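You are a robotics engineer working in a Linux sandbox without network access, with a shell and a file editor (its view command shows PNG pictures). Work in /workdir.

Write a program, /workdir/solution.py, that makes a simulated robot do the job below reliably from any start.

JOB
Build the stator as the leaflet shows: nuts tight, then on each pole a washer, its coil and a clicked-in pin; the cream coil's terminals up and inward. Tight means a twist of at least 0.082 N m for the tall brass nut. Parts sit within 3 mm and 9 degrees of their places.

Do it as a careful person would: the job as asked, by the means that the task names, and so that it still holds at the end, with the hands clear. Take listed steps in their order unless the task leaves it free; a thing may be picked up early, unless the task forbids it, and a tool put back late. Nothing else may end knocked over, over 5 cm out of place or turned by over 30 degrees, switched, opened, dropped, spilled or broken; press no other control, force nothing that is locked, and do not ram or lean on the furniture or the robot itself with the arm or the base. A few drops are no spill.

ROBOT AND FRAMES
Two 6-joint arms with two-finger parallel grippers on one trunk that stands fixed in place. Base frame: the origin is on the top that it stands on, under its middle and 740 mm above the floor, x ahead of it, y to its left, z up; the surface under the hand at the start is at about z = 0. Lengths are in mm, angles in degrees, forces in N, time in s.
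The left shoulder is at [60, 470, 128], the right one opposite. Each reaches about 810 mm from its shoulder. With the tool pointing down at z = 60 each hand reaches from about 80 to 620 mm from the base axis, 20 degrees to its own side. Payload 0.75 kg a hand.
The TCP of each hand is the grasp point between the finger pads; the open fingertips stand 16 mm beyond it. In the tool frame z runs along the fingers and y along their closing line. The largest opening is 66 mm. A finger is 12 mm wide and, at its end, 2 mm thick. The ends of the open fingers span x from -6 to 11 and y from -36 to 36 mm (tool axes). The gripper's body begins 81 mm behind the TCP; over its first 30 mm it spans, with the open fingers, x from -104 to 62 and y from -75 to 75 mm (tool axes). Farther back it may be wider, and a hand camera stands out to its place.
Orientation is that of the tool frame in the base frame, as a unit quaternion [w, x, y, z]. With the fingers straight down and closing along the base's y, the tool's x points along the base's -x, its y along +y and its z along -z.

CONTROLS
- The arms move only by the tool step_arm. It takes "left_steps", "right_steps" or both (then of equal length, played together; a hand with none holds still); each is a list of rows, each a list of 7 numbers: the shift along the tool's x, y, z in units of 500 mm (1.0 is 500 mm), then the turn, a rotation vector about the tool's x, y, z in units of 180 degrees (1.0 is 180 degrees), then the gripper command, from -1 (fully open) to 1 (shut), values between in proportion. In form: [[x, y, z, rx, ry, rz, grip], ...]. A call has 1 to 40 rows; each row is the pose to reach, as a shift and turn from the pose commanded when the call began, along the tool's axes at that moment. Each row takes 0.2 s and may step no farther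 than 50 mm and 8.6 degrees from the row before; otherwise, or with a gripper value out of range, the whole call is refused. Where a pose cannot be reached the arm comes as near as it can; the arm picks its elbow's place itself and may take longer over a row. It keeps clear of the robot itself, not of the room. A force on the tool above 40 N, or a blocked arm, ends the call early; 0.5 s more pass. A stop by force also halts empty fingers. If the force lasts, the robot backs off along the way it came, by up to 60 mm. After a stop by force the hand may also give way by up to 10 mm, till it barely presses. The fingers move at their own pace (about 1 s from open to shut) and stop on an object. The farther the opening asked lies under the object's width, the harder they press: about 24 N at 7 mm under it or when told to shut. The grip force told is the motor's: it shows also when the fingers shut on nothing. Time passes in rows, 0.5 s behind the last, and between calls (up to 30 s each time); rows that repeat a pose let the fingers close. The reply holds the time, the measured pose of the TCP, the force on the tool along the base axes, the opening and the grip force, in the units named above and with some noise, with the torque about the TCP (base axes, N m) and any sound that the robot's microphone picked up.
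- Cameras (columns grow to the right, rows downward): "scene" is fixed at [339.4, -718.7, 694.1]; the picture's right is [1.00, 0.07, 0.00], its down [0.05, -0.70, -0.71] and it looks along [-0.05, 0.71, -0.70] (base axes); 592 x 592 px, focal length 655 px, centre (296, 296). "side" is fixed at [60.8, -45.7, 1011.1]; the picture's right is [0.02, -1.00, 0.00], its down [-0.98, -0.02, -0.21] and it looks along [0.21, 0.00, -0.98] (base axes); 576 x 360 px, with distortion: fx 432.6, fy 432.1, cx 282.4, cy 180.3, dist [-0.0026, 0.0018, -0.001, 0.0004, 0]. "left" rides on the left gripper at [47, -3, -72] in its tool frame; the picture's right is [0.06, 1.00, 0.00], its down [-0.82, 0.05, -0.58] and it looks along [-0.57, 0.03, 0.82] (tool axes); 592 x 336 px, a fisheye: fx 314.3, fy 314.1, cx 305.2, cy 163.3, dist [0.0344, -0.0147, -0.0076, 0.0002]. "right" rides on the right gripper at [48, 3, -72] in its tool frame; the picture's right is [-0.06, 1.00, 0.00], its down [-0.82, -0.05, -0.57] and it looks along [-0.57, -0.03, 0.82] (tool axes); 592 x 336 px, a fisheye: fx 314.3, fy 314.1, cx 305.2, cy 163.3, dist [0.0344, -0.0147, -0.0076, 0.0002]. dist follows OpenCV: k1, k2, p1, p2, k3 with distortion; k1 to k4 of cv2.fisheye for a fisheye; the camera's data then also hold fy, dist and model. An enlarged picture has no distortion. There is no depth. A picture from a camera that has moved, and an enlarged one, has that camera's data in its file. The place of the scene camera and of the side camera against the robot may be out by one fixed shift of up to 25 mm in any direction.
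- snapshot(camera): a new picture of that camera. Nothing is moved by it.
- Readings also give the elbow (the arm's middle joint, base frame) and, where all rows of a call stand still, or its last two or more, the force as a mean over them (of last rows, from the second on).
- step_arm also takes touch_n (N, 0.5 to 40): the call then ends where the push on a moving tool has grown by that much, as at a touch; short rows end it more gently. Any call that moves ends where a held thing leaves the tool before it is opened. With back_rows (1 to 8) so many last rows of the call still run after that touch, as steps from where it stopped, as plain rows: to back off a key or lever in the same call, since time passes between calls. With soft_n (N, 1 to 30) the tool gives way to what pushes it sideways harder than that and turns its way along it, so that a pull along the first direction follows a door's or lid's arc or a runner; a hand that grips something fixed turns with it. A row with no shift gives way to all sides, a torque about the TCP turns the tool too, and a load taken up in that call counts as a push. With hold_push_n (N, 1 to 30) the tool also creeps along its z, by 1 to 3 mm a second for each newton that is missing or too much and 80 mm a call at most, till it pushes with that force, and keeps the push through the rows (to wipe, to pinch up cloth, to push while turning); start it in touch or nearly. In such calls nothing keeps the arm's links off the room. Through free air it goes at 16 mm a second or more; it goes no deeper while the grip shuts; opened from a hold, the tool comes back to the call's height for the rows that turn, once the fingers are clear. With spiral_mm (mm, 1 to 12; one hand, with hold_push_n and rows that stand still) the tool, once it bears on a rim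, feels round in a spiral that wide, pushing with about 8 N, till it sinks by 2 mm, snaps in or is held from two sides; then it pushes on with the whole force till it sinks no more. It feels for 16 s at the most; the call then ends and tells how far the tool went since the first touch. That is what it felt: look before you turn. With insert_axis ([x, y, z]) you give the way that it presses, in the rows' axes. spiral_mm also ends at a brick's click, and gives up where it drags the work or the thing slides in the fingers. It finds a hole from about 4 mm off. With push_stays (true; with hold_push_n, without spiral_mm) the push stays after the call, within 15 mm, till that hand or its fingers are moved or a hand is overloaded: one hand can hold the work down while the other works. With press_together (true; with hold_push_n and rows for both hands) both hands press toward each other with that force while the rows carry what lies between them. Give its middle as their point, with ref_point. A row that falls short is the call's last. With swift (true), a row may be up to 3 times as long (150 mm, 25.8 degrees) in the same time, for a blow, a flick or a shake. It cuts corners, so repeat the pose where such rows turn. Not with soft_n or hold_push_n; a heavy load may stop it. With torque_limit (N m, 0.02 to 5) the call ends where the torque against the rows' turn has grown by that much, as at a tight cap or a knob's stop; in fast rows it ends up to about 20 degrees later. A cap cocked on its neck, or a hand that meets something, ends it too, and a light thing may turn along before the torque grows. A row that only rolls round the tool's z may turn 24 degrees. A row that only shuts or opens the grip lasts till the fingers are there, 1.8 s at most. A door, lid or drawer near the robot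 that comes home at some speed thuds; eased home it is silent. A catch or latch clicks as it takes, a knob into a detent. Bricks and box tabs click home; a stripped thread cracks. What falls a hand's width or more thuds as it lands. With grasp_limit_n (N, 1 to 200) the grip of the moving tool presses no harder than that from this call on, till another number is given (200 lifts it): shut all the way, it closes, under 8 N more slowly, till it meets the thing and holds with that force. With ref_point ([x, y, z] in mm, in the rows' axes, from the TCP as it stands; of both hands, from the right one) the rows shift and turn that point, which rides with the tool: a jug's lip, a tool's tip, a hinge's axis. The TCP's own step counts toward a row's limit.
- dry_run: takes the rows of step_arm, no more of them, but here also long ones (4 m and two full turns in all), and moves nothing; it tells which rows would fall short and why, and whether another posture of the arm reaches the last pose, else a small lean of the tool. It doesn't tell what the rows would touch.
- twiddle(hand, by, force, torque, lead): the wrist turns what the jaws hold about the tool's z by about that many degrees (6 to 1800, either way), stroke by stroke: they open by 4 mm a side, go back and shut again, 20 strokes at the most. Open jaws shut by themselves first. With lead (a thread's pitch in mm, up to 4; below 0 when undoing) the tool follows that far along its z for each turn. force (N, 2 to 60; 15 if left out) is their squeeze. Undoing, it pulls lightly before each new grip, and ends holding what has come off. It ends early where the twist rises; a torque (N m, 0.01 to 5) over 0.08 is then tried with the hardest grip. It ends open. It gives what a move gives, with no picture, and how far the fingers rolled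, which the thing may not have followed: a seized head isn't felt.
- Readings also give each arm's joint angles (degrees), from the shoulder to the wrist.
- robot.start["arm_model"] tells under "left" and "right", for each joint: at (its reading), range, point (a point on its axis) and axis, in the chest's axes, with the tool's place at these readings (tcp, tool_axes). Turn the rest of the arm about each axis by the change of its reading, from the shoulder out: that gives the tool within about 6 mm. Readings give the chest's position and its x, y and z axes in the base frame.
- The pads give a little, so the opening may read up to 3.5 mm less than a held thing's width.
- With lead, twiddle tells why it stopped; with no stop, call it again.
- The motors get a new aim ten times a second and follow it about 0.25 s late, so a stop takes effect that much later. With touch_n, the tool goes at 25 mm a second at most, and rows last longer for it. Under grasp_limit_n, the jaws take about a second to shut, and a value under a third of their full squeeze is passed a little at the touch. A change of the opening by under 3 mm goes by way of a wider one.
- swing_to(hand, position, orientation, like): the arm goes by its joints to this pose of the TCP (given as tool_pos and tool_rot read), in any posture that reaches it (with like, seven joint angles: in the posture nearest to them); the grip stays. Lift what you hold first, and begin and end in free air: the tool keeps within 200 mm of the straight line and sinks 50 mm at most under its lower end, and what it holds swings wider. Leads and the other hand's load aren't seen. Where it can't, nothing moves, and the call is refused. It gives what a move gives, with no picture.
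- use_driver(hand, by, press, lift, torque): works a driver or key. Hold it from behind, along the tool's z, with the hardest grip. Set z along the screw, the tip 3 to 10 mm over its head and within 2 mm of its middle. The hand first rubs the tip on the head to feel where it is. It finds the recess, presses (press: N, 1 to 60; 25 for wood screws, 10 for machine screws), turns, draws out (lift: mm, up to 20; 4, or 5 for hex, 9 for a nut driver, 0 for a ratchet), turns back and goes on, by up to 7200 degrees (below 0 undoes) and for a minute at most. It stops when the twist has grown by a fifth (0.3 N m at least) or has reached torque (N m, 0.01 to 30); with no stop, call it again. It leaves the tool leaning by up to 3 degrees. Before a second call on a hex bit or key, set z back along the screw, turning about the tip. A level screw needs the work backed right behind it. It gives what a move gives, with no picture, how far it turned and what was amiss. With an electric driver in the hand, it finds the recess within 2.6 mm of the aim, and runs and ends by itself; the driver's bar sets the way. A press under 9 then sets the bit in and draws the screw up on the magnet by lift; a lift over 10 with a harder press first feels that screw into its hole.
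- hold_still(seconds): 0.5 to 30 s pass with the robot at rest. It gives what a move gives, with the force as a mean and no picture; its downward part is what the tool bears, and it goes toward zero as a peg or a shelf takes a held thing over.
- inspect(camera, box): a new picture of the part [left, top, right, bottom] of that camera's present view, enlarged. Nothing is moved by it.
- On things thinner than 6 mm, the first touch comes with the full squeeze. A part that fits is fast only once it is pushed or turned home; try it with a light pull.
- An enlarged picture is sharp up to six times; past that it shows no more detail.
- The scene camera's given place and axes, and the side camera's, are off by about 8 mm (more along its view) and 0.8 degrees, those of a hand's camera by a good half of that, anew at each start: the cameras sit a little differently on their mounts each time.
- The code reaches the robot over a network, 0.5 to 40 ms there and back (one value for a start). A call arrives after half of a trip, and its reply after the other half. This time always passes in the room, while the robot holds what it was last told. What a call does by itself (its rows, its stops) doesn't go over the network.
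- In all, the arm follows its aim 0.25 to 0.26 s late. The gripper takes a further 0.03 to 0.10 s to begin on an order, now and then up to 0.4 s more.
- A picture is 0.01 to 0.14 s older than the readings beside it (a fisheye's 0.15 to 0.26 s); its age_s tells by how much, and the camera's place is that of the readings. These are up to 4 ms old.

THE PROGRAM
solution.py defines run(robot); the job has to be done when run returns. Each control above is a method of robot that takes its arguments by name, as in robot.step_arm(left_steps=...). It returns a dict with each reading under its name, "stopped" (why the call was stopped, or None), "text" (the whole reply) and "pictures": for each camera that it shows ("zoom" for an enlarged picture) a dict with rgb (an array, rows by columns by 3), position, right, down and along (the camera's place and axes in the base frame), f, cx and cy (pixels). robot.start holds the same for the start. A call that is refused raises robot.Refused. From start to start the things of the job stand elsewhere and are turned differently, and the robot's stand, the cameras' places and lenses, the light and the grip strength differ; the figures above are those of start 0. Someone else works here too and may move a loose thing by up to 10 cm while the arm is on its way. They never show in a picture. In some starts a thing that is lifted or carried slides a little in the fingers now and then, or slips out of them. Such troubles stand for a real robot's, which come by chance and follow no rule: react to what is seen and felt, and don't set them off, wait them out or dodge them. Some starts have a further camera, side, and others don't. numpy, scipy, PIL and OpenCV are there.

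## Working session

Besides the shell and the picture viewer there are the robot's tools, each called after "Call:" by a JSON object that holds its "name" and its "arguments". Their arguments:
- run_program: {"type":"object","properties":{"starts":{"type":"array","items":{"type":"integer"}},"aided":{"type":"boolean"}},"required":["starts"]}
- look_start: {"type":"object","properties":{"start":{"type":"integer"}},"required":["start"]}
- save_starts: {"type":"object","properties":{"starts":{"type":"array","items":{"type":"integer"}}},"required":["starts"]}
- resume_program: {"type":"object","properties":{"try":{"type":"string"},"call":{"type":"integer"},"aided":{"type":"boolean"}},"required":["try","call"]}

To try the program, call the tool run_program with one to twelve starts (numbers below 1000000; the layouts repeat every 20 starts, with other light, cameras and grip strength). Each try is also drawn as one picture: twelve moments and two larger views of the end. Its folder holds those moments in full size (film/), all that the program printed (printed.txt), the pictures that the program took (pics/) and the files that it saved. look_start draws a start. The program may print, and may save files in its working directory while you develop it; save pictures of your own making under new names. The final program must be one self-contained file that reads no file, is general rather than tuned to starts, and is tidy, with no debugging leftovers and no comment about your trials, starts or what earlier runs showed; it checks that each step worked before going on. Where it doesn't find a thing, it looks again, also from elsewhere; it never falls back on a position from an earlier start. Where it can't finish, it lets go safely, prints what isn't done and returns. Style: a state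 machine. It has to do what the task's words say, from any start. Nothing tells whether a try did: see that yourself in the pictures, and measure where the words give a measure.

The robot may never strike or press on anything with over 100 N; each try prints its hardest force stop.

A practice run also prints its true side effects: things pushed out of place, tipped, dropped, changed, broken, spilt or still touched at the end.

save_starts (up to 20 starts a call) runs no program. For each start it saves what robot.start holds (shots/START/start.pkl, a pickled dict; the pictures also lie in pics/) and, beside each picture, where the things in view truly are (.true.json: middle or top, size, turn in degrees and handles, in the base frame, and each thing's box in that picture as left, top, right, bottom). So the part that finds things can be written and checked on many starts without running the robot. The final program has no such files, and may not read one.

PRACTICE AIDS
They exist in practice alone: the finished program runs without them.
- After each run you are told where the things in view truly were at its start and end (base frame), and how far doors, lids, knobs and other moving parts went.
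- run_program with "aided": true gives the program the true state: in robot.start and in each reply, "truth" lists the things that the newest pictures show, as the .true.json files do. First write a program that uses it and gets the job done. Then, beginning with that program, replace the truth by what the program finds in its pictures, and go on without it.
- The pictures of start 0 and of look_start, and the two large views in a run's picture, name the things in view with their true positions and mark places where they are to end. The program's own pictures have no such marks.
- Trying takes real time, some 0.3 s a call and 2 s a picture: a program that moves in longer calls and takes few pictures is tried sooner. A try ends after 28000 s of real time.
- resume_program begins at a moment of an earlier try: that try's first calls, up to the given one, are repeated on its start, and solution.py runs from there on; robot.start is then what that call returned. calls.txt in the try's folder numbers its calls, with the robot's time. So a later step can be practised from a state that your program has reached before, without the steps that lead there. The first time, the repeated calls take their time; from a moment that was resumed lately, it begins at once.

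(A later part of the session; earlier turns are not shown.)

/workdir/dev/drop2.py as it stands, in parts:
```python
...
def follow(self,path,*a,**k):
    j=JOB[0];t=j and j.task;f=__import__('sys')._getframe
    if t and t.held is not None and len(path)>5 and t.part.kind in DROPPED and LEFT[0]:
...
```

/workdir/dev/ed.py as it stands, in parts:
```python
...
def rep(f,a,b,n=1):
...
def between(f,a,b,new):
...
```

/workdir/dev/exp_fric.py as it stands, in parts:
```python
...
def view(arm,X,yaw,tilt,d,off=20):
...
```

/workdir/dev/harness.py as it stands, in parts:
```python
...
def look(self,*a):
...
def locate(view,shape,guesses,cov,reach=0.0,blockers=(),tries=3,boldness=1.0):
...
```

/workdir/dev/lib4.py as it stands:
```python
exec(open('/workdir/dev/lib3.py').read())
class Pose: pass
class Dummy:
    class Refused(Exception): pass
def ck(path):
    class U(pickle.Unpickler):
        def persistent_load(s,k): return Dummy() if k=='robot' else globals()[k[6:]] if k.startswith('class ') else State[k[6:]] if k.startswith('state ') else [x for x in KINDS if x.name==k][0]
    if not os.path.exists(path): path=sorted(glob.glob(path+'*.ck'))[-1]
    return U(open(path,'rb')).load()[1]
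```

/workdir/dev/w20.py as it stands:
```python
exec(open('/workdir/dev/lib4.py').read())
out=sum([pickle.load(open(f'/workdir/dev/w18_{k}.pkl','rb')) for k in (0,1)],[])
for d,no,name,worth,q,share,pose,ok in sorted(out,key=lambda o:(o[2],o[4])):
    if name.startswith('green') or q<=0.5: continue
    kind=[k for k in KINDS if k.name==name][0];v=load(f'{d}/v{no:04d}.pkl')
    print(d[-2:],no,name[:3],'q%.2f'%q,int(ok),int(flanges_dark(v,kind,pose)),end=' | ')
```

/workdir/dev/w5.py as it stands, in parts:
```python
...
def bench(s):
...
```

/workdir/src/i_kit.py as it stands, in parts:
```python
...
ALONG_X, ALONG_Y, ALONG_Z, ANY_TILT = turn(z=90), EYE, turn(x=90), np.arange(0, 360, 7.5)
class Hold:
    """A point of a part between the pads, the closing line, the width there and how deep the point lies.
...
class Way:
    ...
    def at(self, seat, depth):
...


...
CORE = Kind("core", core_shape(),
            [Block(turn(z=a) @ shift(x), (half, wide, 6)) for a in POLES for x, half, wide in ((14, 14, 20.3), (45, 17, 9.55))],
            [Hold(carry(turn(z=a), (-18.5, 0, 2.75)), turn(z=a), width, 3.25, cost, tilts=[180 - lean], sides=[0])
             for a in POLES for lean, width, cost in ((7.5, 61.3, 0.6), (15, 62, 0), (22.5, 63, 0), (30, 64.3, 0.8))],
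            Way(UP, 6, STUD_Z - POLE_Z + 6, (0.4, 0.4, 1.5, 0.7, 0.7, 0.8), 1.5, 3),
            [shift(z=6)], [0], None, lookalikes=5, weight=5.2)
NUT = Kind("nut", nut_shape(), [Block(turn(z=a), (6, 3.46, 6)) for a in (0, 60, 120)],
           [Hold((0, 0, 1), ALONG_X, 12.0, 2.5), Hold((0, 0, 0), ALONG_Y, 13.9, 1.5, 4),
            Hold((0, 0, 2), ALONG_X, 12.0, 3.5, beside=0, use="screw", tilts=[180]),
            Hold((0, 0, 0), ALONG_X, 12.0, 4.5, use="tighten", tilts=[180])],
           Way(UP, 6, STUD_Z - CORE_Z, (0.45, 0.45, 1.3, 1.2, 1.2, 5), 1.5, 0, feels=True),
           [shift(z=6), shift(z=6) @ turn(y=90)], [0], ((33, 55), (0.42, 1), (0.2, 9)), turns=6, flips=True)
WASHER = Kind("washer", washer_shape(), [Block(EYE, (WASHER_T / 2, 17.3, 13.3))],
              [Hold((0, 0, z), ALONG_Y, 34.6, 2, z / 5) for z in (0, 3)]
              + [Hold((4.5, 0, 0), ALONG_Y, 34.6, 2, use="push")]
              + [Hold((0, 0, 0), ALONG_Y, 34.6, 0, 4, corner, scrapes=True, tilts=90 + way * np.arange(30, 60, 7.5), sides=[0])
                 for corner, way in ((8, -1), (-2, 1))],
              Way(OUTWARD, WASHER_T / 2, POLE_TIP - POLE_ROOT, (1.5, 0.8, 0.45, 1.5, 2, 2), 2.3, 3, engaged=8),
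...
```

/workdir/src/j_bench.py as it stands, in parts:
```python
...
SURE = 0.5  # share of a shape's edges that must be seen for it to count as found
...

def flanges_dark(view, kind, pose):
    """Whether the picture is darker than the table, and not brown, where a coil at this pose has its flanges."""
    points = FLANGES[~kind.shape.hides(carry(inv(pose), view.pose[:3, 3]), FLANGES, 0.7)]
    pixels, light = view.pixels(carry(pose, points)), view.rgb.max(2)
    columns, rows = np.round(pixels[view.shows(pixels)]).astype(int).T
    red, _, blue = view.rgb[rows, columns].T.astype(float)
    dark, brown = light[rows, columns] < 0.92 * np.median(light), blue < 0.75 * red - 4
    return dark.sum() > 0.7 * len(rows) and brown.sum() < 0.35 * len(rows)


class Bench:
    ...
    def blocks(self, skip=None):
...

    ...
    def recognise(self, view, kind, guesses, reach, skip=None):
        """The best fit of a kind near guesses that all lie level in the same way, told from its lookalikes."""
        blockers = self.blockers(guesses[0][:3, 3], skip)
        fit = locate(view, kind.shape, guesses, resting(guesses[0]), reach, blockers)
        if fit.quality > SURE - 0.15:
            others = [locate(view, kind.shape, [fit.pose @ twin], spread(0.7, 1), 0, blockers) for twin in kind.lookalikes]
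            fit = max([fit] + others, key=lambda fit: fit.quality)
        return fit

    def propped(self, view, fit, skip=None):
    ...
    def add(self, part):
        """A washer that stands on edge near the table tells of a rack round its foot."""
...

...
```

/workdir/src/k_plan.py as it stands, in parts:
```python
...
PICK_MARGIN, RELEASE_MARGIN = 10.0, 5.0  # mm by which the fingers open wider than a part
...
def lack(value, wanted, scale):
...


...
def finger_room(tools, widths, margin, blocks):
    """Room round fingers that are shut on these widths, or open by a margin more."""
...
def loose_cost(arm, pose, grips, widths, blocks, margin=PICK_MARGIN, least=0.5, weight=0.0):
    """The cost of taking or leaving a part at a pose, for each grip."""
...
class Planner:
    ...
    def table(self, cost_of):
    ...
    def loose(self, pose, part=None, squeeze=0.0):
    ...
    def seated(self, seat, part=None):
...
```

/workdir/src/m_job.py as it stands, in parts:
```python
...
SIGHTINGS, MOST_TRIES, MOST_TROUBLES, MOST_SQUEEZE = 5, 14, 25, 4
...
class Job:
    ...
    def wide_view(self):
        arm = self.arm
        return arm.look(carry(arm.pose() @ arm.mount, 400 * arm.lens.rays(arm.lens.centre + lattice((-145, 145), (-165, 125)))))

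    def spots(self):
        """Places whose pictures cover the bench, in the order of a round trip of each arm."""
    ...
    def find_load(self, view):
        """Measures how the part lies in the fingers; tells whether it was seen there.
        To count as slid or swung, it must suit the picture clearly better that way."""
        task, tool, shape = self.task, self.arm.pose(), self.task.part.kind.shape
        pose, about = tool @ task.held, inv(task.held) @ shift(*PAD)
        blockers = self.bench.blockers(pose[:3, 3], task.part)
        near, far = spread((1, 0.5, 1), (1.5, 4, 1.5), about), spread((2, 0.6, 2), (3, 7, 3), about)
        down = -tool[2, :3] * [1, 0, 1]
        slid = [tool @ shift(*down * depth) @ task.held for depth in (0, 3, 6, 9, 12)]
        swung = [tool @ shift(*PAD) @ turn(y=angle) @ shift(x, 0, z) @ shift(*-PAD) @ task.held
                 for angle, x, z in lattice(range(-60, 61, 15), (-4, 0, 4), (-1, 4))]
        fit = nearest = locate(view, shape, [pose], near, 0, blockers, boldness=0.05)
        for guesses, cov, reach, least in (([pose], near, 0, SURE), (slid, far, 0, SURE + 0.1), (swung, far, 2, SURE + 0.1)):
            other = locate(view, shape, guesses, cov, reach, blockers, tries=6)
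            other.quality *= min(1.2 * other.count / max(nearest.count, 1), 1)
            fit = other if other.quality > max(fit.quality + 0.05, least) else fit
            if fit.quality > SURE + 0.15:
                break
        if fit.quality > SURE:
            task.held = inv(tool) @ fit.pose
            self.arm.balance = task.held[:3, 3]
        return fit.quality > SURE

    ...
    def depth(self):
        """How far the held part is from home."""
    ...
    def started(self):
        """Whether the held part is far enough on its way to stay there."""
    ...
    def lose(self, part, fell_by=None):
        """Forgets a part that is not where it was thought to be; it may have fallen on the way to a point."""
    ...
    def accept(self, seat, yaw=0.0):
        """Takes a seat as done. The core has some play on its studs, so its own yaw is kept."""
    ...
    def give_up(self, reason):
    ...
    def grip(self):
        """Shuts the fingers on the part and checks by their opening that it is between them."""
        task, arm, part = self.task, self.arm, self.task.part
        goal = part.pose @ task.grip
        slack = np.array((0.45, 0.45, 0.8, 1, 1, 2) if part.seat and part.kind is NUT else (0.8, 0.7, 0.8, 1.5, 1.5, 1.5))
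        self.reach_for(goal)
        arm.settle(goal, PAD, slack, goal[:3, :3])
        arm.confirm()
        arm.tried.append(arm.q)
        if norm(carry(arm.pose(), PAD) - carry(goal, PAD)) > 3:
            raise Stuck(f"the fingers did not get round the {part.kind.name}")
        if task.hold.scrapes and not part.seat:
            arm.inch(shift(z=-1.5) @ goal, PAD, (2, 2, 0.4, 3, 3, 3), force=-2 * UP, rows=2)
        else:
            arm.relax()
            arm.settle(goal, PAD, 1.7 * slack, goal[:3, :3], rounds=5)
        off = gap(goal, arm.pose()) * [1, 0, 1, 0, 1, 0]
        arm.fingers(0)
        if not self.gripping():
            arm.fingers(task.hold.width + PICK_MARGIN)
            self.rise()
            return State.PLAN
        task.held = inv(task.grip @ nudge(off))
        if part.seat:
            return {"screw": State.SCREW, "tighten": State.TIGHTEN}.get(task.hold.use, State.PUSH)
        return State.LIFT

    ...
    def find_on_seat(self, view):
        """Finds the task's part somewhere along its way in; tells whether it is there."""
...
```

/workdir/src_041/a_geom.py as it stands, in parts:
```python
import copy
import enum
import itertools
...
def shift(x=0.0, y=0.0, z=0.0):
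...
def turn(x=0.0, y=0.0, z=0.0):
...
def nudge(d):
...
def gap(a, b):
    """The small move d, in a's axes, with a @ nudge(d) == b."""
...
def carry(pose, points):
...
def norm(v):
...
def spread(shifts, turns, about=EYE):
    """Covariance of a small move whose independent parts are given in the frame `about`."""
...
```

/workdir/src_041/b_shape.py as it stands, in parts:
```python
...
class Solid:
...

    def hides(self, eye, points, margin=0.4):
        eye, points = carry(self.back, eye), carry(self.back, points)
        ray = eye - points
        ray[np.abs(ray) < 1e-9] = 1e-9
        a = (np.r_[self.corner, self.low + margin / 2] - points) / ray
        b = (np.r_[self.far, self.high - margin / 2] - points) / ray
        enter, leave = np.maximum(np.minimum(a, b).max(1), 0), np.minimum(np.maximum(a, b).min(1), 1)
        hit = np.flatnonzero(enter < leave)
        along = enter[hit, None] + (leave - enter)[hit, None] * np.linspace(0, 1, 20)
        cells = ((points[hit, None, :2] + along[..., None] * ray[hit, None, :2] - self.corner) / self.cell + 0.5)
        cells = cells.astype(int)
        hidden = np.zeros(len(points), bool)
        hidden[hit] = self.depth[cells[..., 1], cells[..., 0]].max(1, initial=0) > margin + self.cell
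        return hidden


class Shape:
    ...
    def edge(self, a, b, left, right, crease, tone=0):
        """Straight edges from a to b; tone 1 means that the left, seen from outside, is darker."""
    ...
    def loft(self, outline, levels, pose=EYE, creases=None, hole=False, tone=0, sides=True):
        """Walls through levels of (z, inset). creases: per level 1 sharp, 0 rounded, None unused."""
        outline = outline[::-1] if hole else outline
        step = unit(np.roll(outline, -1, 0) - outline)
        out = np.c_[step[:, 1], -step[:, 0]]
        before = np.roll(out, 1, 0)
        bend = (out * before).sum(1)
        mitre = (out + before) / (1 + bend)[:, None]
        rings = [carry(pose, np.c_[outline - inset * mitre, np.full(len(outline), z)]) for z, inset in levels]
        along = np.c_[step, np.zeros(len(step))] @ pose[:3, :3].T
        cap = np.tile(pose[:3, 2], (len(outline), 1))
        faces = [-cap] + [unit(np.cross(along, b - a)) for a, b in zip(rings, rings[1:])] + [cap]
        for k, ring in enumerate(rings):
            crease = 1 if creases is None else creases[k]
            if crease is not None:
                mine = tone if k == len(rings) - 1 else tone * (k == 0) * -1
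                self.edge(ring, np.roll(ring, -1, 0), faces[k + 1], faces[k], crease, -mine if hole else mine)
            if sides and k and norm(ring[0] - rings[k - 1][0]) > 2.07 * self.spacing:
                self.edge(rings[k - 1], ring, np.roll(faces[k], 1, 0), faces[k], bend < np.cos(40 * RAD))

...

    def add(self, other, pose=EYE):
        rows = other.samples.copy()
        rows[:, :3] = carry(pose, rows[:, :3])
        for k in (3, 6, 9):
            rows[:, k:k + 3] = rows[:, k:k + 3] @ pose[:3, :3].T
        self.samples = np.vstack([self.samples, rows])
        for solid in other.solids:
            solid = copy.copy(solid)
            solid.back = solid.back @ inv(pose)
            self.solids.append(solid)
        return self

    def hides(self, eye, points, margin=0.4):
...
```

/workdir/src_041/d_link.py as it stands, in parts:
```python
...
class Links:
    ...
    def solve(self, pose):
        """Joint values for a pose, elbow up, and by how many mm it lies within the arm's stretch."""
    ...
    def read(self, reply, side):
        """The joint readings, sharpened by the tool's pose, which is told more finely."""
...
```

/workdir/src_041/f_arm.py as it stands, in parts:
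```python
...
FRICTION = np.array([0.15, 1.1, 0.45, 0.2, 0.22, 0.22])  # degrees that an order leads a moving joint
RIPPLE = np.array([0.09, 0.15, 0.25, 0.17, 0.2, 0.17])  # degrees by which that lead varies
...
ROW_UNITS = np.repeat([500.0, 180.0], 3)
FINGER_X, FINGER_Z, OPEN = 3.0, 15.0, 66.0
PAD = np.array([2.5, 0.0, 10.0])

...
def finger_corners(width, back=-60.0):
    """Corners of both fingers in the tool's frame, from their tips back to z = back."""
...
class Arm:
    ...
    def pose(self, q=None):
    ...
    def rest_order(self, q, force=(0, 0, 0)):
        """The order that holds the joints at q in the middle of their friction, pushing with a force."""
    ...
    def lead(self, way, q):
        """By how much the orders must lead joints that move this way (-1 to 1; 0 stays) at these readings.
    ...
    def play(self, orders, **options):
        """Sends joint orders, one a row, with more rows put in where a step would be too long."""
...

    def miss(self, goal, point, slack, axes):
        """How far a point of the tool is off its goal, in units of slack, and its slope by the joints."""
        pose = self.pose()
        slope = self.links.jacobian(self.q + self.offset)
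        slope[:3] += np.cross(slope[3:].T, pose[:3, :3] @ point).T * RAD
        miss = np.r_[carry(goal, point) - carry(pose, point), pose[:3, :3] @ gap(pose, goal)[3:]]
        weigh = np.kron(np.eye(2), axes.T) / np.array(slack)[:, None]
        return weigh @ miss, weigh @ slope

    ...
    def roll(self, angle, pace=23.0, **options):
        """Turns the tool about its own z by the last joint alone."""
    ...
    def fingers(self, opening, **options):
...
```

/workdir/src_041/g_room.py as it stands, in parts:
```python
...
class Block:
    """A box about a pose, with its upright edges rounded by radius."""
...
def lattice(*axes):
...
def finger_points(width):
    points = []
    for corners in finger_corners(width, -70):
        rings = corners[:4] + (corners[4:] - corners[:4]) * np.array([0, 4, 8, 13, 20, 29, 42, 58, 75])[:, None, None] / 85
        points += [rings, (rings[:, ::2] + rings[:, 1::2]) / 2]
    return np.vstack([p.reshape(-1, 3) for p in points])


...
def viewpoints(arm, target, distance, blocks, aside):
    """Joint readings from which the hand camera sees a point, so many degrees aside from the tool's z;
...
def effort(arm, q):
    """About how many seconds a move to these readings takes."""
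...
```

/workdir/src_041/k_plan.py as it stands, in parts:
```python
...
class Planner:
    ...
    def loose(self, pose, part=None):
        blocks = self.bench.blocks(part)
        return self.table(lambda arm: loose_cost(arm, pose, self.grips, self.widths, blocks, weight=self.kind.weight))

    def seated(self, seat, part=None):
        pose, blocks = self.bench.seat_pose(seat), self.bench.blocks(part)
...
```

```bash
cd /workdir && cat src/k_plan.py
```

```text
# ---------------------------------------------------------------------------------------------
# Choosing part, arm and grip. A cost of about 1 is comfortable, and inf cannot be done.
# ---------------------------------------------------------------------------------------------

HOVER, STAND_OFF = 34.0, 6.5  # mm above a grasp or seat; mm before a part engages
PICK_MARGIN, RELEASE_MARGIN = 10.0, 5.0  # mm by which the fingers open wider than a part
SET_DOWN_COST = 3.0
SAME_POSTURE = np.array([6, 12, 12, 12, 12, 20])  # degrees; one that was tried in vain costs more
FINGER_POINTS = finger_points(0.0)
FINGER_SIDES = np.repeat([0.5, -0.5], len(FINGER_POINTS) // 2)[:, None] * [0, 1, 0]


def lack(value, wanted, scale):
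    return (np.maximum(wanted - value, 0) / scale) ** 2


def arm_cost(arm, tools, blocks, burden):
    """The cost of working with the tool at each of these poses, coming from above;
    burden: the N m that a load puts on the shoulder."""
    cost = np.full(len(tools), np.inf)
    lean = np.arccos(np.clip(-tools[:, 2, 2], -1, 1)) / RAD
    rows = np.flatnonzero((lean < 62) & (np.abs(tools[:, 2, 1]) < 0.42))
    q, spare = arm.solve(np.array([tools[rows], shift(z=HOVER) @ tools[rows]]))
    spare, slack, wrist = spare.min(0), arm.links.slack(q).min(0), q[..., 4].min(0)
    power = STRENGTH + arm.own_torques(q[0])[:, 1] - burden
    ok = (spare > 2) & (slack > 5) & (wrist > 14) & (power > 0) & (np.abs(q[0] - q[1]).max(-1) < 40)
    if ok.any():
        rows, room = rows[ok], body_room(arm, q[0, ok], blocks)
        reach = norm(tools[rows, :3, 3] - arm.links.shoulder)
        again = sum(np.abs((q[0, ok] - other) / SAME_POSTURE).max(1) < 1 for other in arm.tried)
        cost[rows] = ((lean[rows] / 25) ** 2 + (reach / 650) ** 2 + lack(spare[ok], 22, 7) + lack(slack[ok], 25, 10)
                      + lack(wrist[ok], 30, 12) + lack(power[ok], 0.9, 0.3) + lack(room, 20, 8) + 1.5 * again)
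        cost[rows[room < 3]] = np.inf
    return cost


def leverage(arm, pose):
    """N m on the shoulder for each N that hangs at a pose."""
    return norm((pose[:3, 3] - arm.links.shoulder)[:2]) * 1e-3


def finger_room(tools, widths, margin, blocks):
    """Room round fingers that are shut on these widths, or open by a margin more."""
    points = np.hstack([FINGER_POINTS + FINGER_SIDES * (widths + extra)[:, None, None] for extra in (0.5, margin)])
    points = placed(tools, points)
    return np.minimum(clearance(points, blocks, most=3.2), points[..., 2].min(1)) if len(tools) else np.zeros(0)


def loose_cost(arm, pose, grips, widths, blocks, margin=PICK_MARGIN, least=0.5, weight=0.0):
    """The cost of taking or leaving a part at a pose, for each grip."""
    cost = arm_cost(arm, pose @ grips, blocks, weight * leverage(arm, pose))
    rows = np.flatnonzero(cost < np.inf)
    tight, wide = (finger_room(pose @ grips[rows], widths[rows], extra, blocks) for extra in (min(margin, 4), margin))
    cost[rows] += np.where(tight < least, np.inf, lack(wide, least + 2.5, 1.5))
    return cost


def seat_cost(arm, kind, seat, grips, widths, blocks):
    """The cost of bringing a part to its seat, for each grip; and how short the fingers must stop."""
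    way = kind.way
    cost = np.maximum(arm_cost(arm, seat @ grips, blocks, kind.weight * leverage(arm, seat)),
                      loose_cost(arm, way.at(seat, way.entry + STAND_OFF), grips, widths, blocks, 1.0))
    slant = np.arccos(unit((seat @ grips @ arm.mount)[:, :3, 3] - seat[:3, 3])[:, 2]) / RAD
    cost += lack(slant, 38, 12) + lack(62, slant, 10)
    stops, room = np.full(len(grips), np.inf), np.zeros(len(grips))
    for depth in np.arange(0, min(way.entry - way.engaged, 14), 1.5):
        rows = np.flatnonzero((cost < np.inf) & (stops == np.inf))
        room[rows] = finger_room(way.at(seat, depth) @ grips[rows], widths[rows], RELEASE_MARGIN, blocks)
        stops[rows[room[rows] > 0]] = depth
    return cost + np.where(stops > 0, 2.5 + stops / 6, lack(room, 2.5, 1.5)), stops


class Task:
    """One grasp. The part goes to its seat, or to a spot on the way; if it is on its seat, it goes home."""

    def __init__(self, arm, part, seat, grip, hold, spot=None):
        self.arm, self.part, self.seat, self.grip, self.hold, self.spot = arm, part, seat, grip, hold, spot
        self.held, self.target, self.stop, self.misses, self.clicks = None, None, 0.0, 0, arm.clicks


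class Planner:
    """Works on tables of costs by arm, symmetry and grip; all but the symmetry stay the same in a task."""

    def __init__(self, bench, kind):
        self.bench, self.kind, self.arms = bench, kind, bench.arms
        self.grips = (kind.twins[:, None] @ kind.grips).reshape(-1, 4, 4)
        self.widths = np.tile([hold.width for hold in kind.holds], len(kind.twins))
        self.own = np.array([hold.cost for hold in kind.holds])
        self.carrying = self.own + [np.inf if hold.use else 0 for hold in kind.holds]
        self.stages = None

    def table(self, cost_of):
        return np.array([cost_of(arm) for arm in self.arms]).reshape(2, len(self.kind.twins), -1)

    def loose(self, pose, part=None, squeeze=0.0):
        blocks, weight = self.bench.blocks(part), self.kind.weight
        return self.table(lambda arm: loose_cost(arm, pose, self.grips, self.widths, blocks, PICK_MARGIN, 0.5 - squeeze, weight))

    def seated(self, seat, part=None):
        pose, blocks = self.bench.seat_pose(seat), self.bench.blocks(part)
        return self.table(lambda arm: seat_cost(arm, self.kind, pose, self.grips, self.widths, blocks)[0])

    def free_spots(self, count=7):
        """Clear places on the table, first those that both arms reach best."""
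        points = lattice(np.arange(110, 500, 20), self.bench.fixture[1, 3] + np.arange(-280, 281, 20), [8])
        room = np.min([block.distance(points) for block in self.bench.blocks()], 0)
        points = points[room > min(self.kind.size + 22, 74)]
        far = np.max([norm(points - arm.links.shoulder) for arm in self.arms], 0) + lack(norm(points), 170, 5)
        spots = []
        for point in points[np.argsort(far)]:
            if len(spots) < count and all(norm(point - spot) > 70 for spot in spots):
                spots.append(point)
        return [shift(*spot[:2]) for spot in spots]

    def staging(self):
        """Poses in which the part can be set down, and the cost of holding it there."""
        if self.stages is None:
            poses = [spot @ pose for spot in self.free_spots() for rest in self.kind.stands
                     for pose in self.kind.stances(rest, 20)]
            self.stages = poses, np.array([self.loose(pose) for pose in poses])
        return self.stages

    def by_stage(self, seated):
        """For each stage, the cost of taking the part from there to its seat, by one more stage at most."""
        costs = self.staging()[1].min(2)
        onward = (costs + self.carrying + seated).min((1, 2)) + SET_DOWN_COST
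        seated = np.minimum(seated, (costs + onward[:, None, None]).min(0))
        return (costs + self.carrying + seated).min((1, 2)) + SET_DOWN_COST

    def route(self, part, seat, taking, seating):
        """The cheapest task that brings a part to or towards a seat, and its cost."""
        begin = taking.min(1) + self.carrying
        cost, ending, spot = begin + seating.min(1), seating, None
        if cost.min() > 7 + 4 * part.set_downs and self.kind.stands and self.staging()[0]:
            poses, costs = self.staging()
            staged = begin + costs.min(2) + self.by_stage(seating.min(1))[:, None, None] + 4 * part.set_downs
            if staged.min() < cost.min():
                k = staged.min((1, 2)).argmin()
                cost, ending, spot = staged[k], costs[k], poses[k]
        side, k = np.unravel_index(cost.argmin(), cost.shape)
        first, last = (self.kind.twins[costs[side, :, k].argmin()] for costs in (taking, ending))
        task = Task(self.arms[side], part, seat, last @ self.kind.grips[k], self.kind.holds[k], spot)
        return cost.min(), task, part.pose @ first @ inv(last)

    def bring(self, parts, seats, squeeze):
        """Pairs loose parts with open seats. Gives the easiest pair's task, or a part that has none.
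        squeeze: the mm by which the fingers may have to wedge their way in beside a part."""
        takings, seatings = [self.loose(part.pose, part, squeeze) for part in parts], [self.seated(seat) for seat in seats]
        routes = [[self.route(part, seat, taking, seating) for seat, seating in zip(seats, seatings)]
                  for part, taking in zip(parts, takings)]
        costs = np.minimum([[route[0] for route in row] for row in routes], 1e3)
        row, column = min(zip(*linear_sum_assignment(costs)), key=lambda pair: costs[pair])
        if costs[row, column] == 1e3:
            return None, parts[row]
        _, task, task.part.pose = routes[row][column]
        return task, task.part

    def finish(self, seat):
        """The task that pushes or screws home a part that is on its seat."""
        part, blocks, home = seat.part, self.bench.blocks(seat.part), self.bench.seat_pose(seat)
        home = home @ turn(z=heading((inv(home) @ part.pose)[:, 0])) if self.kind is NUT else home
        cost = self.own + self.table(lambda arm: sum(
            loose_cost(arm, pose, self.grips, self.widths, blocks, RELEASE_MARGIN + 2, least)
            for pose, least in ((part.pose, 0.0), (home, -1.2))))
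        if self.kind is NUT:
            cost += [0 if hold.use == ("tighten" if part.snug else "screw") else np.inf for hold in self.kind.holds]
        side, twin, k = np.unravel_index(cost.argmin(), cost.shape)
        grip = self.kind.twins[twin] @ self.kind.grips[k]
        return Task(self.arms[side], part, seat, grip, self.kind.holds[k]) if cost.min() < np.inf else None

    def reseat(self, task, seats):
        """Settles to which seat, and turned which way, a held part goes; tells whether any will do."""
        grips, blocks = self.kind.twins @ inv(task.held), self.bench.blocks(task.part)
        widths = np.full(len(grips), task.hold.width)
        seats = sorted(seats, key=lambda seat: seat is not task.seat)
        costs, stops = np.swapaxes([seat_cost(task.arm, self.kind, self.bench.seat_pose(seat), grips, widths, blocks)
                                    for seat in seats], 0, 1)
        costs[0, 0] -= 5
        row, k = np.unravel_index(costs.argmin(), costs.shape)
        task.seat, task.held, task.stop = seats[row], inv(grips[k]), stops[row, k]
        return costs.min() < np.inf

    def put_aside(self, task):
        """A pose on the table in which the part can be left as it is held now; if need be, one that topples."""
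        grip, width, blocks = inv(task.held), np.array([task.hold.width]), self.bench.blocks(task.part)
        hanging = turn(y=180) @ frame(task.held[:3, :3])
        hanging = shift(z=-carry(hanging, self.kind.corners)[:, 2].min()) @ hanging
        for rests in (self.kind.stands, self.kind.rests[1:], [hanging]):
            poses = np.array([turn(z=yaw) @ rest @ twin for yaw in range(0, 360, 30) for rest in rests
                              for twin in self.kind.twins])
            for spot in self.free_spots(12) if rests else ():
                cost = loose_cost(task.arm, spot, poses @ grip, np.repeat(width, len(poses)), blocks,
                                  RELEASE_MARGIN, -2, self.kind.weight)
                if cost.min() < 12:
                    return spot @ poses[cost.argmin()]
        return None
```

```bash
cd /workdir && rm -rf src_043 && cp -r src src_043 && cat src/[a-z]_*.py > dev/all.py && python - <<'EOF'
import ast,re,collections
src=open('/workdir/dev/all.py').read();t=ast.parse(src)
loads=collections.Counter()
for n in ast.walk(t):
    if isinstance(n,ast.Name) and isinstance(n.ctx,ast.Load): loads[n.id]+=1
    if isinstance(n,ast.Attribute) and isinstance(n.ctx,ast.Load): loads[n.attr]+=1
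defs=set()
for n in ast.walk(t):
    if isinstance(n,(ast.FunctionDef,ast.ClassDef)): defs.add(n.name)
    if isinstance(n,ast.Name) and isinstance(n.ctx,ast.Store): defs.add(n.id)
    if isinstance(n,ast.Attribute) and isinstance(n.ctx,ast.Store): defs.add(n.attr)
print('unused',[d for d in defs if not loads[d]])
# unused locals and args
for f in ast.walk(t):
    if isinstance(f,ast.FunctionDef):
        st={n.id for n in ast.walk(f) if isinstance(n,ast.Name) and isinstance(n.ctx,ast.Store)}|{a.arg for a in f.args.args}
        ld={n.id for n in ast.walk(f) if isinstance(n,ast.Name) and isinstance(n.ctx,ast.Load)}
        u=st-ld-{'_','self'}
        if u: print(f.name,u)
print([l for l in src.split('\n') if '.add(' in l])
print([l.strip()[:90] for l in src.split('\n') if 'tone=' in l or 'touch_n' in l or '**options' in l])
for i,l in enumerate(src.split('\n')):
    if len(l)>120: print(len(l),l)
EOF
cat dev/ed.py
```

```text
unused ['__init__', 'survey', 'FINGER_X', 'screw', '_', 'run', 'check', 'recover', 'tighten', 'calibrate', 'fetch', 'plan', 'release']
['            maps = np.full((BINS + BINS // 2, *np.add(angle.shape, 2)), 0.1, np.float32)', '            self.add(arm, view, fit)', '                self.add(Part(kind, pose))', '            self.bench.add(part if pose is None else Part(part.kind, pose))', '        self.put_off.add(kind)']
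['def edge(self, a, b, left, right, crease, tone=0):', 'def loft(self, outline, levels, pose=EYE, creases=None, hole=False, tone=0, sides=True):', 'def play(self, orders, **options):', 'self.note(self.robot.step_arm(**{self.side + "_steps": rows}, **options))', 'def follow(self, path, rest=True, force=(0, 0, 0), **options):', 'return self.play(orders, **options)', 'def line(self, goal, pace=20.0, **options):', 'return self.follow(self.solve(poses)[0], **options)', 'def roll(self, angle, pace=23.0, **options):', 'return self.play(self.order + rolls[:, None] * np.eye(6)[5], **options)', 'def fingers(self, opening, **options):', 'self.play([self.order] * 2, **options)']
125         (left, top), (right, bottom) = (np.clip(np.round(pixel + side * half), 0, self.size).astype(int) for side in (-1, 1))
130             row[:] = np.clip(row + 0.35 * lacking * (way == sign), sign * FRICTION - 2.5 * RIPPLE, sign * FRICTION + 2.5 * RIPPLE)
123         rings = corners[:4] + (corners[4:] - corners[:4]) * np.array([0, 4, 8, 13, 20, 29, 42, 58, 75])[:, None, None] / 85
128             [Block(turn(z=a) @ shift(x), (half, wide, 6)) for a in POLES for x, half, wide in ((14, 14, 20.3), (45, 17, 9.55))],
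127               + [Hold((0, 0, 0), ALONG_Y, 34.6, 0, 4, corner, scrapes=True, tilts=90 + way * np.arange(30, 60, 7.5), sides=[0])
127               [shift(z=18.5), shift(z=WASHER_T / 2) @ turn(y=90)], [1], ((-25, 12), (0.33, 1), (0.15, 9)), turns=2, flips=True)
123             view.tones = cv2.cvtColor(image / np.float32(np.median(image[bench | ~bench.any()], 0) + 1), cv2.COLOR_RGB2HSV)
123             others = [locate(view, kind.shape, [fit.pose @ twin], spread(0.7, 1), 0, blockers) for twin in kind.lookalikes]
124             others = [locate(view, CORE.shape, [near.pose @ twin], spread(0.7, 1), 0, blockers) for twin in CORE.lookalikes]
129         return self.table(lambda arm: loose_cost(arm, pose, self.grips, self.widths, blocks, PICK_MARGIN, 0.5 - squeeze, weight))
123         takings, seatings = [self.loose(part.pose, part, squeeze) for part in parts], [self.seated(seat) for seat in seats]
123         cost = np.abs(slants - slant) / 6 + effort(self.arm, q) + sum(lack(norm(rays - ray), 0.55, 0.15) for ray in unlike)
128         return arm.look(carry(arm.pose() @ arm.mount, 400 * arm.lens.rays(arm.lens.centre + lattice((-145, 145), (-165, 125)))))
125         for guesses, cov, reach, least in (([pose], near, 0, SURE), (slid, far, 0, SURE + 0.1), (swung, far, 2, SURE + 0.1)):
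122         return norm(carry(self.arm.pose() @ task.held, way.tip) - carry(way.at(task.target, self.depth()), way.tip)) < 4.5
129                 q, rays = viewpoints(arm, point, 220 if seen else 280 if calibration.sightings else 340, self.bench.blocks(), 19)
125                     cost -= np.min([norm((q - other)[:, 3:] * [1.5, 1.5, 0.6]) for other in tried], 0) * (1 if seen else 0.2)
123             if kind is WASHER and (self.task is None or started[0].tries > 4):  # its coil will push it the rest of the way
124                 return self.lose(part) if self.squeeze <= MOST_SQUEEZE else self.give_up(f"no grip reaches the {kind.name}")
121         rooms = {margin: finger_room(goal[None], np.array([width]), margin, blocks)[0] for margin in (PICK_MARGIN, 7, 4)}
122         slack = np.array((0.45, 0.45, 0.8, 1, 1, 2) if part.seat and part.kind is NUT else (0.8, 0.7, 0.8, 1.5, 1.5, 1.5))
130         while not self.find_on_seat(self.arm.look(np.vstack([carry(pose, part.kind.corners) for pose in (seat, part.pose)]), 22)):
import sys
def rep(f,a,b,n=1):
    p='/workdir/src/'+f.removesuffix('.py')+'.py' if '/' not in f else '/workdir/'+f;s=open(p).read()
    assert s.count(a)>=1,('not found',f,a[:80])
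    assert n!=1 or s.count(a)==1,('many',f,a[:80])
    open(p,'w').write(s.replace(a,b))
def between(f,a,b,new):
    p='/workdir/src/'+f.removesuffix('.py')+'.py' if '/' not in f else '/workdir/'+f;s=open(p).read()
    i=s.index(a);j=s.index(b,i+len(a)) if b else len(s)
    open(p,'w').write(s[:i]+new+s[j:])
```

```bash
cd /workdir && grep -n "\.follow(\|\.line(\|\.fingers(.*=\|mask_fingers\|\.twist(\|\.roll(" src/*.py | grep -v "np.roll" | cut -c1-160; python - <<'EOF'
import sys; sys.path.insert(0,'/workdir/dev')
from ed import *
rep('a_geom','''import copy
''','''"""Builds the stator with two soft-jointed arms, guided by their hand cameras.

The hands first calibrate themselves on the fixture and survey the bench. Then, step by step of the leaflet,
each part is found by fitting its shape to pictures, gripped, measured in the fingers, lined up with its seat,
pushed or screwed home, and checked by another picture. The state machine is the class Job, at the end.
"""

import copy
''')
between('b_shape','    def add(self, other','    def hides(self, eye, points, margin=0.4):\n        hidden','')
rep('b_shape','hole=False, tone=0, sides=True','hole=False, sides=True')
rep('b_shape','''                mine = tone if k == len(rings) - 1 else tone * (k == 0) * -1
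                self.edge(ring, np.roll(ring, -1, 0), faces[k + 1], faces[k], crease, -mine if hole else mine)
''','''                self.edge(ring, np.roll(ring, -1, 0), faces[k + 1], faces[k], crease)
''')
rep('c_view','''        (left, top), (right, bottom) = (np.clip(np.round(pixel + side * half), 0, self.size).astype(int) for side in (-1, 1))
''','''        (left, top), (right, bottom) = np.clip(np.round([pixel - half, pixel + half]), 0, self.size).astype(int)
''')
rep('f_arm','FINGER_X, FINGER_Z, OPEN = 3.0, 15.0, 66.0\nPAD = np.array([2.5, 0.0, 10.0])','FINGER_Z, OPEN = 15.0, 66.0  # mm: the fingertips beyond the TCP; the widest opening\nPAD = np.array([2.5, 0.0, 10.0])  # the point of the tool\'s frame by which things are held')
rep('f_arm','''            row[:] = np.clip(row + 0.35 * lacking * (way == sign), sign * FRICTION - 2.5 * RIPPLE, sign * FRICTION + 2.5 * RIPPLE)
''','''            usual = sign * FRICTION
            row[:] = np.clip(row + 0.35 * lacking * (way == sign), usual - 2.5 * RIPPLE, usual + 2.5 * RIPPLE)
''')
between('f_arm','    def follow(','    def miss(','''    def follow(self, path):
        """Leads the joints along a path of readings, a row for each, and lets them come to rest."""
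        path = np.array(path)
        ways = np.tanh(np.diff(path, axis=0, prepend=[self.q]) / 0.03)
        orders = [self.rest_order(q) + self.lead(way, q) for q, way in zip(path, ways)]
        orders += [orders[-1]] * 2
        return self.play(orders + [self.rest_order(path[-1]) + self.lead(0.3 * ways[-1], path[-1])])

    def line(self, goal, pace):
        """A straight move of the tool, by `pace` mm a row."""
        start = self.pose()
        step = gap(start, goal)
        count = int(max(norm(step[:3]) / pace, norm(step[3:]) / min(6, pace / 2))) + 1
        poses = np.array([start @ nudge(step * k / count) for k in range(1, count + 1)])
        return self.follow(self.solve(poses)[0])

''')
rep('f_arm','def fingers(self, opening, **options):','def fingers(self, opening):')
rep('f_arm','self.play([self.order] * 2, **options)','self.play([self.order] * 2)')
rep('g_room','''    points = []
    for corners in finger_corners(width, -70):
        rings = corners[:4] + (corners[4:] - corners[:4]) * np.array([0, 4, 8, 13, 20, 29, 42, 58, 75])[:, None, None] / 85
''','''    """Points on both fingers, closer together towards their tips."""
    points, depths = [], np.array([0, 4, 8, 13, 20, 29, 42, 58, 75])
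    for corners in finger_corners(width, -70):
        rings = corners[:4] + (corners[4:] - corners[:4]) * depths[:, None, None] / 85
''')
rep('i_kit','''            [Block(turn(z=a) @ shift(x), (half, wide, 6)) for a in POLES for x, half, wide in ((14, 14, 20.3), (45, 17, 9.55))],
''','''            [Block(turn(z=a) @ shift(x), (half, wide, 6))
             for a in POLES for x, half, wide in ((14, 14, 20.3), (45, 17, 9.55))],
''')
rep('i_kit','''              + [Hold((0, 0, 0), ALONG_Y, 34.6, 0, 4, corner, scrapes=True, tilts=90 + way * np.arange(30, 60, 7.5), sides=[0])
                 for corner, way in ((8, -1), (-2, 1))],
''','''              + [Hold((0, 0, 0), ALONG_Y, 34.6, 0, 4, corner, scrapes=True, sides=[0],
                      tilts=90 + way * np.arange(30, 60, 7.5)) for corner, way in ((8, -1), (-2, 1))],
''')
rep('i_kit','''[1], ((-25, 12), (0.33, 1), (0.15, 9)), turns=2, flips=True)''','''[1],
              ((-25, 12), (0.33, 1), (0.15, 9)), turns=2, flips=True)''')
rep('j_bench','''            view.tones = cv2.cvtColor(image / np.float32(np.median(image[bench | ~bench.any()], 0) + 1), cv2.COLOR_RGB2HSV)
''','''            table = np.float32(np.median(image[bench | ~bench.any()], 0) + 1)
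            view.tones = cv2.cvtColor(image / table, cv2.COLOR_RGB2HSV)
''')
rep('j_bench','''        if fit.quality > SURE - 0.15:
            others = [locate(view, kind.shape, [fit.pose @ twin], spread(0.7, 1), 0, blockers) for twin in kind.lookalikes]
            fit = max([fit] + others, key=lambda fit: fit.quality)
        return fit
''','''        return best_lookalike(view, kind, fit, blockers) if fit.quality > SURE - 0.15 else fit
''')
rep('j_bench','''            others = [locate(view, CORE.shape, [near.pose @ twin], spread(0.7, 1), 0, blockers) for twin in CORE.lookalikes]
            fit = max([fit, near] + others, key=lambda fit: fit.quality)
''','''            fit = max(fit, best_lookalike(view, CORE, near, blockers), key=lambda fit: fit.quality)
''')
rep('j_bench','''def flanges_dark(''','''def best_lookalike(view, kind, fit, blockers):
    """The best of a fit and its turns that look nearly the same."""
    others = [locate(view, kind.shape, [fit.pose @ twin], spread(0.7, 1), 0, blockers) for twin in kind.lookalikes]
    return max([fit] + others, key=lambda fit: fit.quality)


def flanges_dark(''')
rep('k_plan','''        blocks, weight = self.bench.blocks(part), self.kind.weight
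        return self.table(lambda arm: loose_cost(arm, pose, self.grips, self.widths, blocks, PICK_MARGIN, 0.5 - squeeze, weight))
''','''        blocks, least, weight = self.bench.blocks(part), 0.5 - squeeze, self.kind.weight
        return self.table(lambda arm: loose_cost(arm, pose, self.grips, self.widths, blocks, least=least, weight=weight))
''')
rep('k_plan','''        takings, seatings = [self.loose(part.pose, part, squeeze) for part in parts], [self.seated(seat) for seat in seats]
''','''        takings = [self.loose(part.pose, part, squeeze) for part in parts]
        seatings = [self.seated(seat) for seat in seats]
''')
rep('m_job','''        cost = np.abs(slants - slant) / 6 + effort(self.arm, q) + sum(lack(norm(rays - ray), 0.55, 0.15) for ray in unlike)
''','''        cost = np.abs(slants - slant) / 6 + effort(self.arm, q)
        cost += sum(lack(norm(rays - ray), 0.55, 0.15) for ray in unlike)
''')
rep('m_job','''        arm = self.arm
        return arm.look(carry(arm.pose() @ arm.mount, 400 * arm.lens.rays(arm.lens.centre + lattice((-145, 145), (-165, 125)))))
''','''        arm = self.arm
        rays = arm.lens.rays(arm.lens.centre + lattice((-145, 145), (-165, 125)))
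        return arm.look(carry(arm.pose() @ arm.mount, 400 * rays))
''')
rep('m_job','''        for guesses, cov, reach, least in (([pose], near, 0, SURE), (slid, far, 0, SURE + 0.1), (swung, far, 2, SURE + 0.1)):
''','''        for guesses, cov, reach, extra in (([pose], near, 0, 0.0), (slid, far, 0, 0.1), (swung, far, 2, 0.1)):
''')
rep('m_job','max(fit.quality + 0.05, least) else fit','max(fit.quality + 0.05, SURE + extra) else fit')
rep('m_job','''        return norm(carry(self.arm.pose() @ task.held, way.tip) - carry(way.at(task.target, self.depth()), way.tip)) < 4.5
''','''        tip = carry(self.arm.pose() @ task.held, way.tip)
        return norm(tip - carry(way.at(task.target, self.depth()), way.tip)) < 4.5
''')
rep('m_job','''                q, rays = viewpoints(arm, point, 220 if seen else 280 if calibration.sightings else 340, self.bench.blocks(), 19)
''','''                distance = 220 if seen else 280 if calibration.sightings else 340
                q, rays = viewpoints(arm, point, distance, self.bench.blocks(), 19)
''')
rep('m_job','''                    cost -= np.min([norm((q - other)[:, 3:] * [1.5, 1.5, 0.6]) for other in tried], 0) * (1 if seen else 0.2)
''','''                    novelty = np.min([norm((q - other)[:, 3:] * [1.5, 1.5, 0.6]) for other in tried], 0)
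                    cost -= novelty * (1 if seen else 0.2)
''')
rep('m_job','''            if kind is WASHER and (self.task is None or started[0].tries > 4):  # its coil will push it the rest of the way
                self.accept(started[0])
''','''            if kind is WASHER and (self.task is None or started[0].tries > 4):
                self.accept(started[0])  # its coil will push it the rest of the way
''')
rep('m_job','''                return self.lose(part) if self.squeeze <= MOST_SQUEEZE else self.give_up(f"no grip reaches the {kind.name}")
''','''                if self.squeeze > MOST_SQUEEZE:
                    return self.give_up(f"no grip reaches the {kind.name}")
                return self.lose(part)
''')
rep('m_job','''        rooms = {margin: finger_room(goal[None], np.array([width]), margin, blocks)[0] for margin in (PICK_MARGIN, 7, 4)}
''','''        rooms = {margin: finger_room(goal[None], np.array([width]), margin, blocks)[0]
                 for margin in (PICK_MARGIN, 7, 4)}
''')
rep('m_job','''        goal = part.pose @ task.grip
        slack = np.array((0.45, 0.45, 0.8, 1, 1, 2) if part.seat and part.kind is NUT else (0.8, 0.7, 0.8, 1.5, 1.5, 1.5))
''','''        goal, on_stud = part.pose @ task.grip, part.seat and part.kind is NUT
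        slack = np.array((0.45, 0.45, 0.8, 1, 1, 2) if on_stud else (0.8, 0.7, 0.8, 1.5, 1.5, 1.5))
''')
rep('m_job','''        while not self.find_on_seat(self.arm.look(np.vstack([carry(pose, part.kind.corners) for pose in (seat, part.pose)]), 22)):
''','''        corners = np.vstack([carry(pose, part.kind.corners) for pose in (seat, part.pose)])
        while not self.find_on_seat(self.arm.look(corners, 22)):
''')
EOF
awk 'length>120 {print FILENAME": "FNR": "length}' src/*.py; grep -n "Counter\|\.around(" src/*.py | cut -c1-150
```

```text
src/f_arm.py:148:        return self.follow(self.solve(poses)[0], **options)
src/f_arm.py:216:        self.mask_fingers(view)
src/f_arm.py:219:    def mask_fingers(self, view, margin=0.6):
src/g_room.py:122:    arm.follow(best_path)
src/m_job.py:50:        self.arm.line(tool, pace)
src/m_job.py:324:        arm.fingers(width + max(rooms, key=lambda margin: min(rooms[margin], 1.5) + margin / 5))
src/m_job.py:462:            task.part.snug = not arm.roll(145 - sign * arm.order[5], torque_limit=0.06)
src/m_job.py:467:            arm.roll(-300)
src/m_job.py:479:        while twist < 1.5 * NUT_TIGHT and abs(arm.width - width) < 0.6 and len(readings) < 14 and arm.roll(2.5, 2):
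src/m_job.py:480:            readings.append(arm.twist() - WRIST_FRICTION)
src/m_job.py:482:        arm.roll(-5, 2)
src/k_plan.py: 97: 121
src/j_bench.py:252:        view = view.around(view.size / 2, view.size)
src/j_bench.py:271:                near = view.around(pixel, scale * (1.6 * kind.size + 12))
```

```bash
cd /workdir && python - <<'EOF'
import sys; sys.path.insert(0,'/workdir/dev')
from ed import *
rep('k_plan','''        blocks, least, weight = self.bench.blocks(part), 0.5 - squeeze, self.kind.weight
        return self.table(lambda arm: loose_cost(arm, pose, self.grips, self.widths, blocks, least=least, weight=weight))
''','''        blocks = self.bench.blocks(part)
        return self.table(lambda arm: loose_cost(arm, pose, self.grips, self.widths, blocks,
                                                 least=0.5 - squeeze, weight=self.kind.weight))
''')
EOF
cat src/[a-z]_*.py | sed -e :a -e '/^\n*$/{$d;N;ba' -e '}' > solution.py; awk 'length>120' solution.py; wc -l solution.py; grep -n "open(\|pickle\|import \|print(" solution.py; python -c "
import solution" && python dev/w20.py | tail -c 200; grep -c "^$" solution.py; grep -n -B3 -A1 "^# -----" solution.py | head -40
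```

```text
2392 solution.py
8:import copy
9:import enum
10:import itertools
12:import cv2
13:import numpy as np
14:from scipy.optimize import linear_sum_assignment
15:from scipy.spatial.transform import Rotation
2377:        print(f"Not done: {', '.join(left)} ({self.reason})." if left else "The stator is built.")
2391:        print(f"The hand could not be taken away: {trouble}.")
cre q0.79 1 1 | 31 246 cre q0.79 1 1 | 31 427 cre q0.80 1 1 | 23 213 cre q0.80 1 1 | 25 129 cre q0.80 1 1 | 29 105 cre q0.80 1 1 | 31 375 cre q0.80 1 1 | 25 275 cre q0.81 1 1 | 31 280 cre q0.81 1 1 | 361
16-
17-cv2.setNumThreads(1)
18-
19:# ---------------------------------------------------------------------------------------------
20-# Frames: 4 x 4 matrices in mm. Small moves are 6-vectors: shift in mm, then turn in degrees.
21:# ---------------------------------------------------------------------------------------------
22-
--
85-    return m @ m.T
86-
87-
88:# ---------------------------------------------------------------------------------------------
89-# Shapes: stacks of outlines, kept as sampled edges (to fit) and as solids (to hide and avoid).
90:# ---------------------------------------------------------------------------------------------
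91-
--
199-        return rows[~self.hides(eye, rows[:, :3])]
200-
201-
202:# ---------------------------------------------------------------------------------------------
203-# Pictures, and fitting a shape's edges to one.
204:# ---------------------------------------------------------------------------------------------
205-
--
428-    return shift(*moves[score.argmax()]) @ pose, float(score.max()) * min(1.0, 0.3 + line.share)
429-
430-
431:# ---------------------------------------------------------------------------------------------
432-# An arm's links. Joint values are 6-vectors in degrees; all functions also take stacks of them.
433:# ---------------------------------------------------------------------------------------------
434-
--
512-        return q + np.linalg.solve(slope.T @ slope + np.eye(6) / 0.03 ** 2, slope.T @ (miss * weight))
513-
514-
515:# ---------------------------------------------------------------------------------------------
516-# The kit. The fixture's frame lies on the table under the hub, with the SOURCE mark towards -x.
517:# ---------------------------------------------------------------------------------------------
518-
--
```

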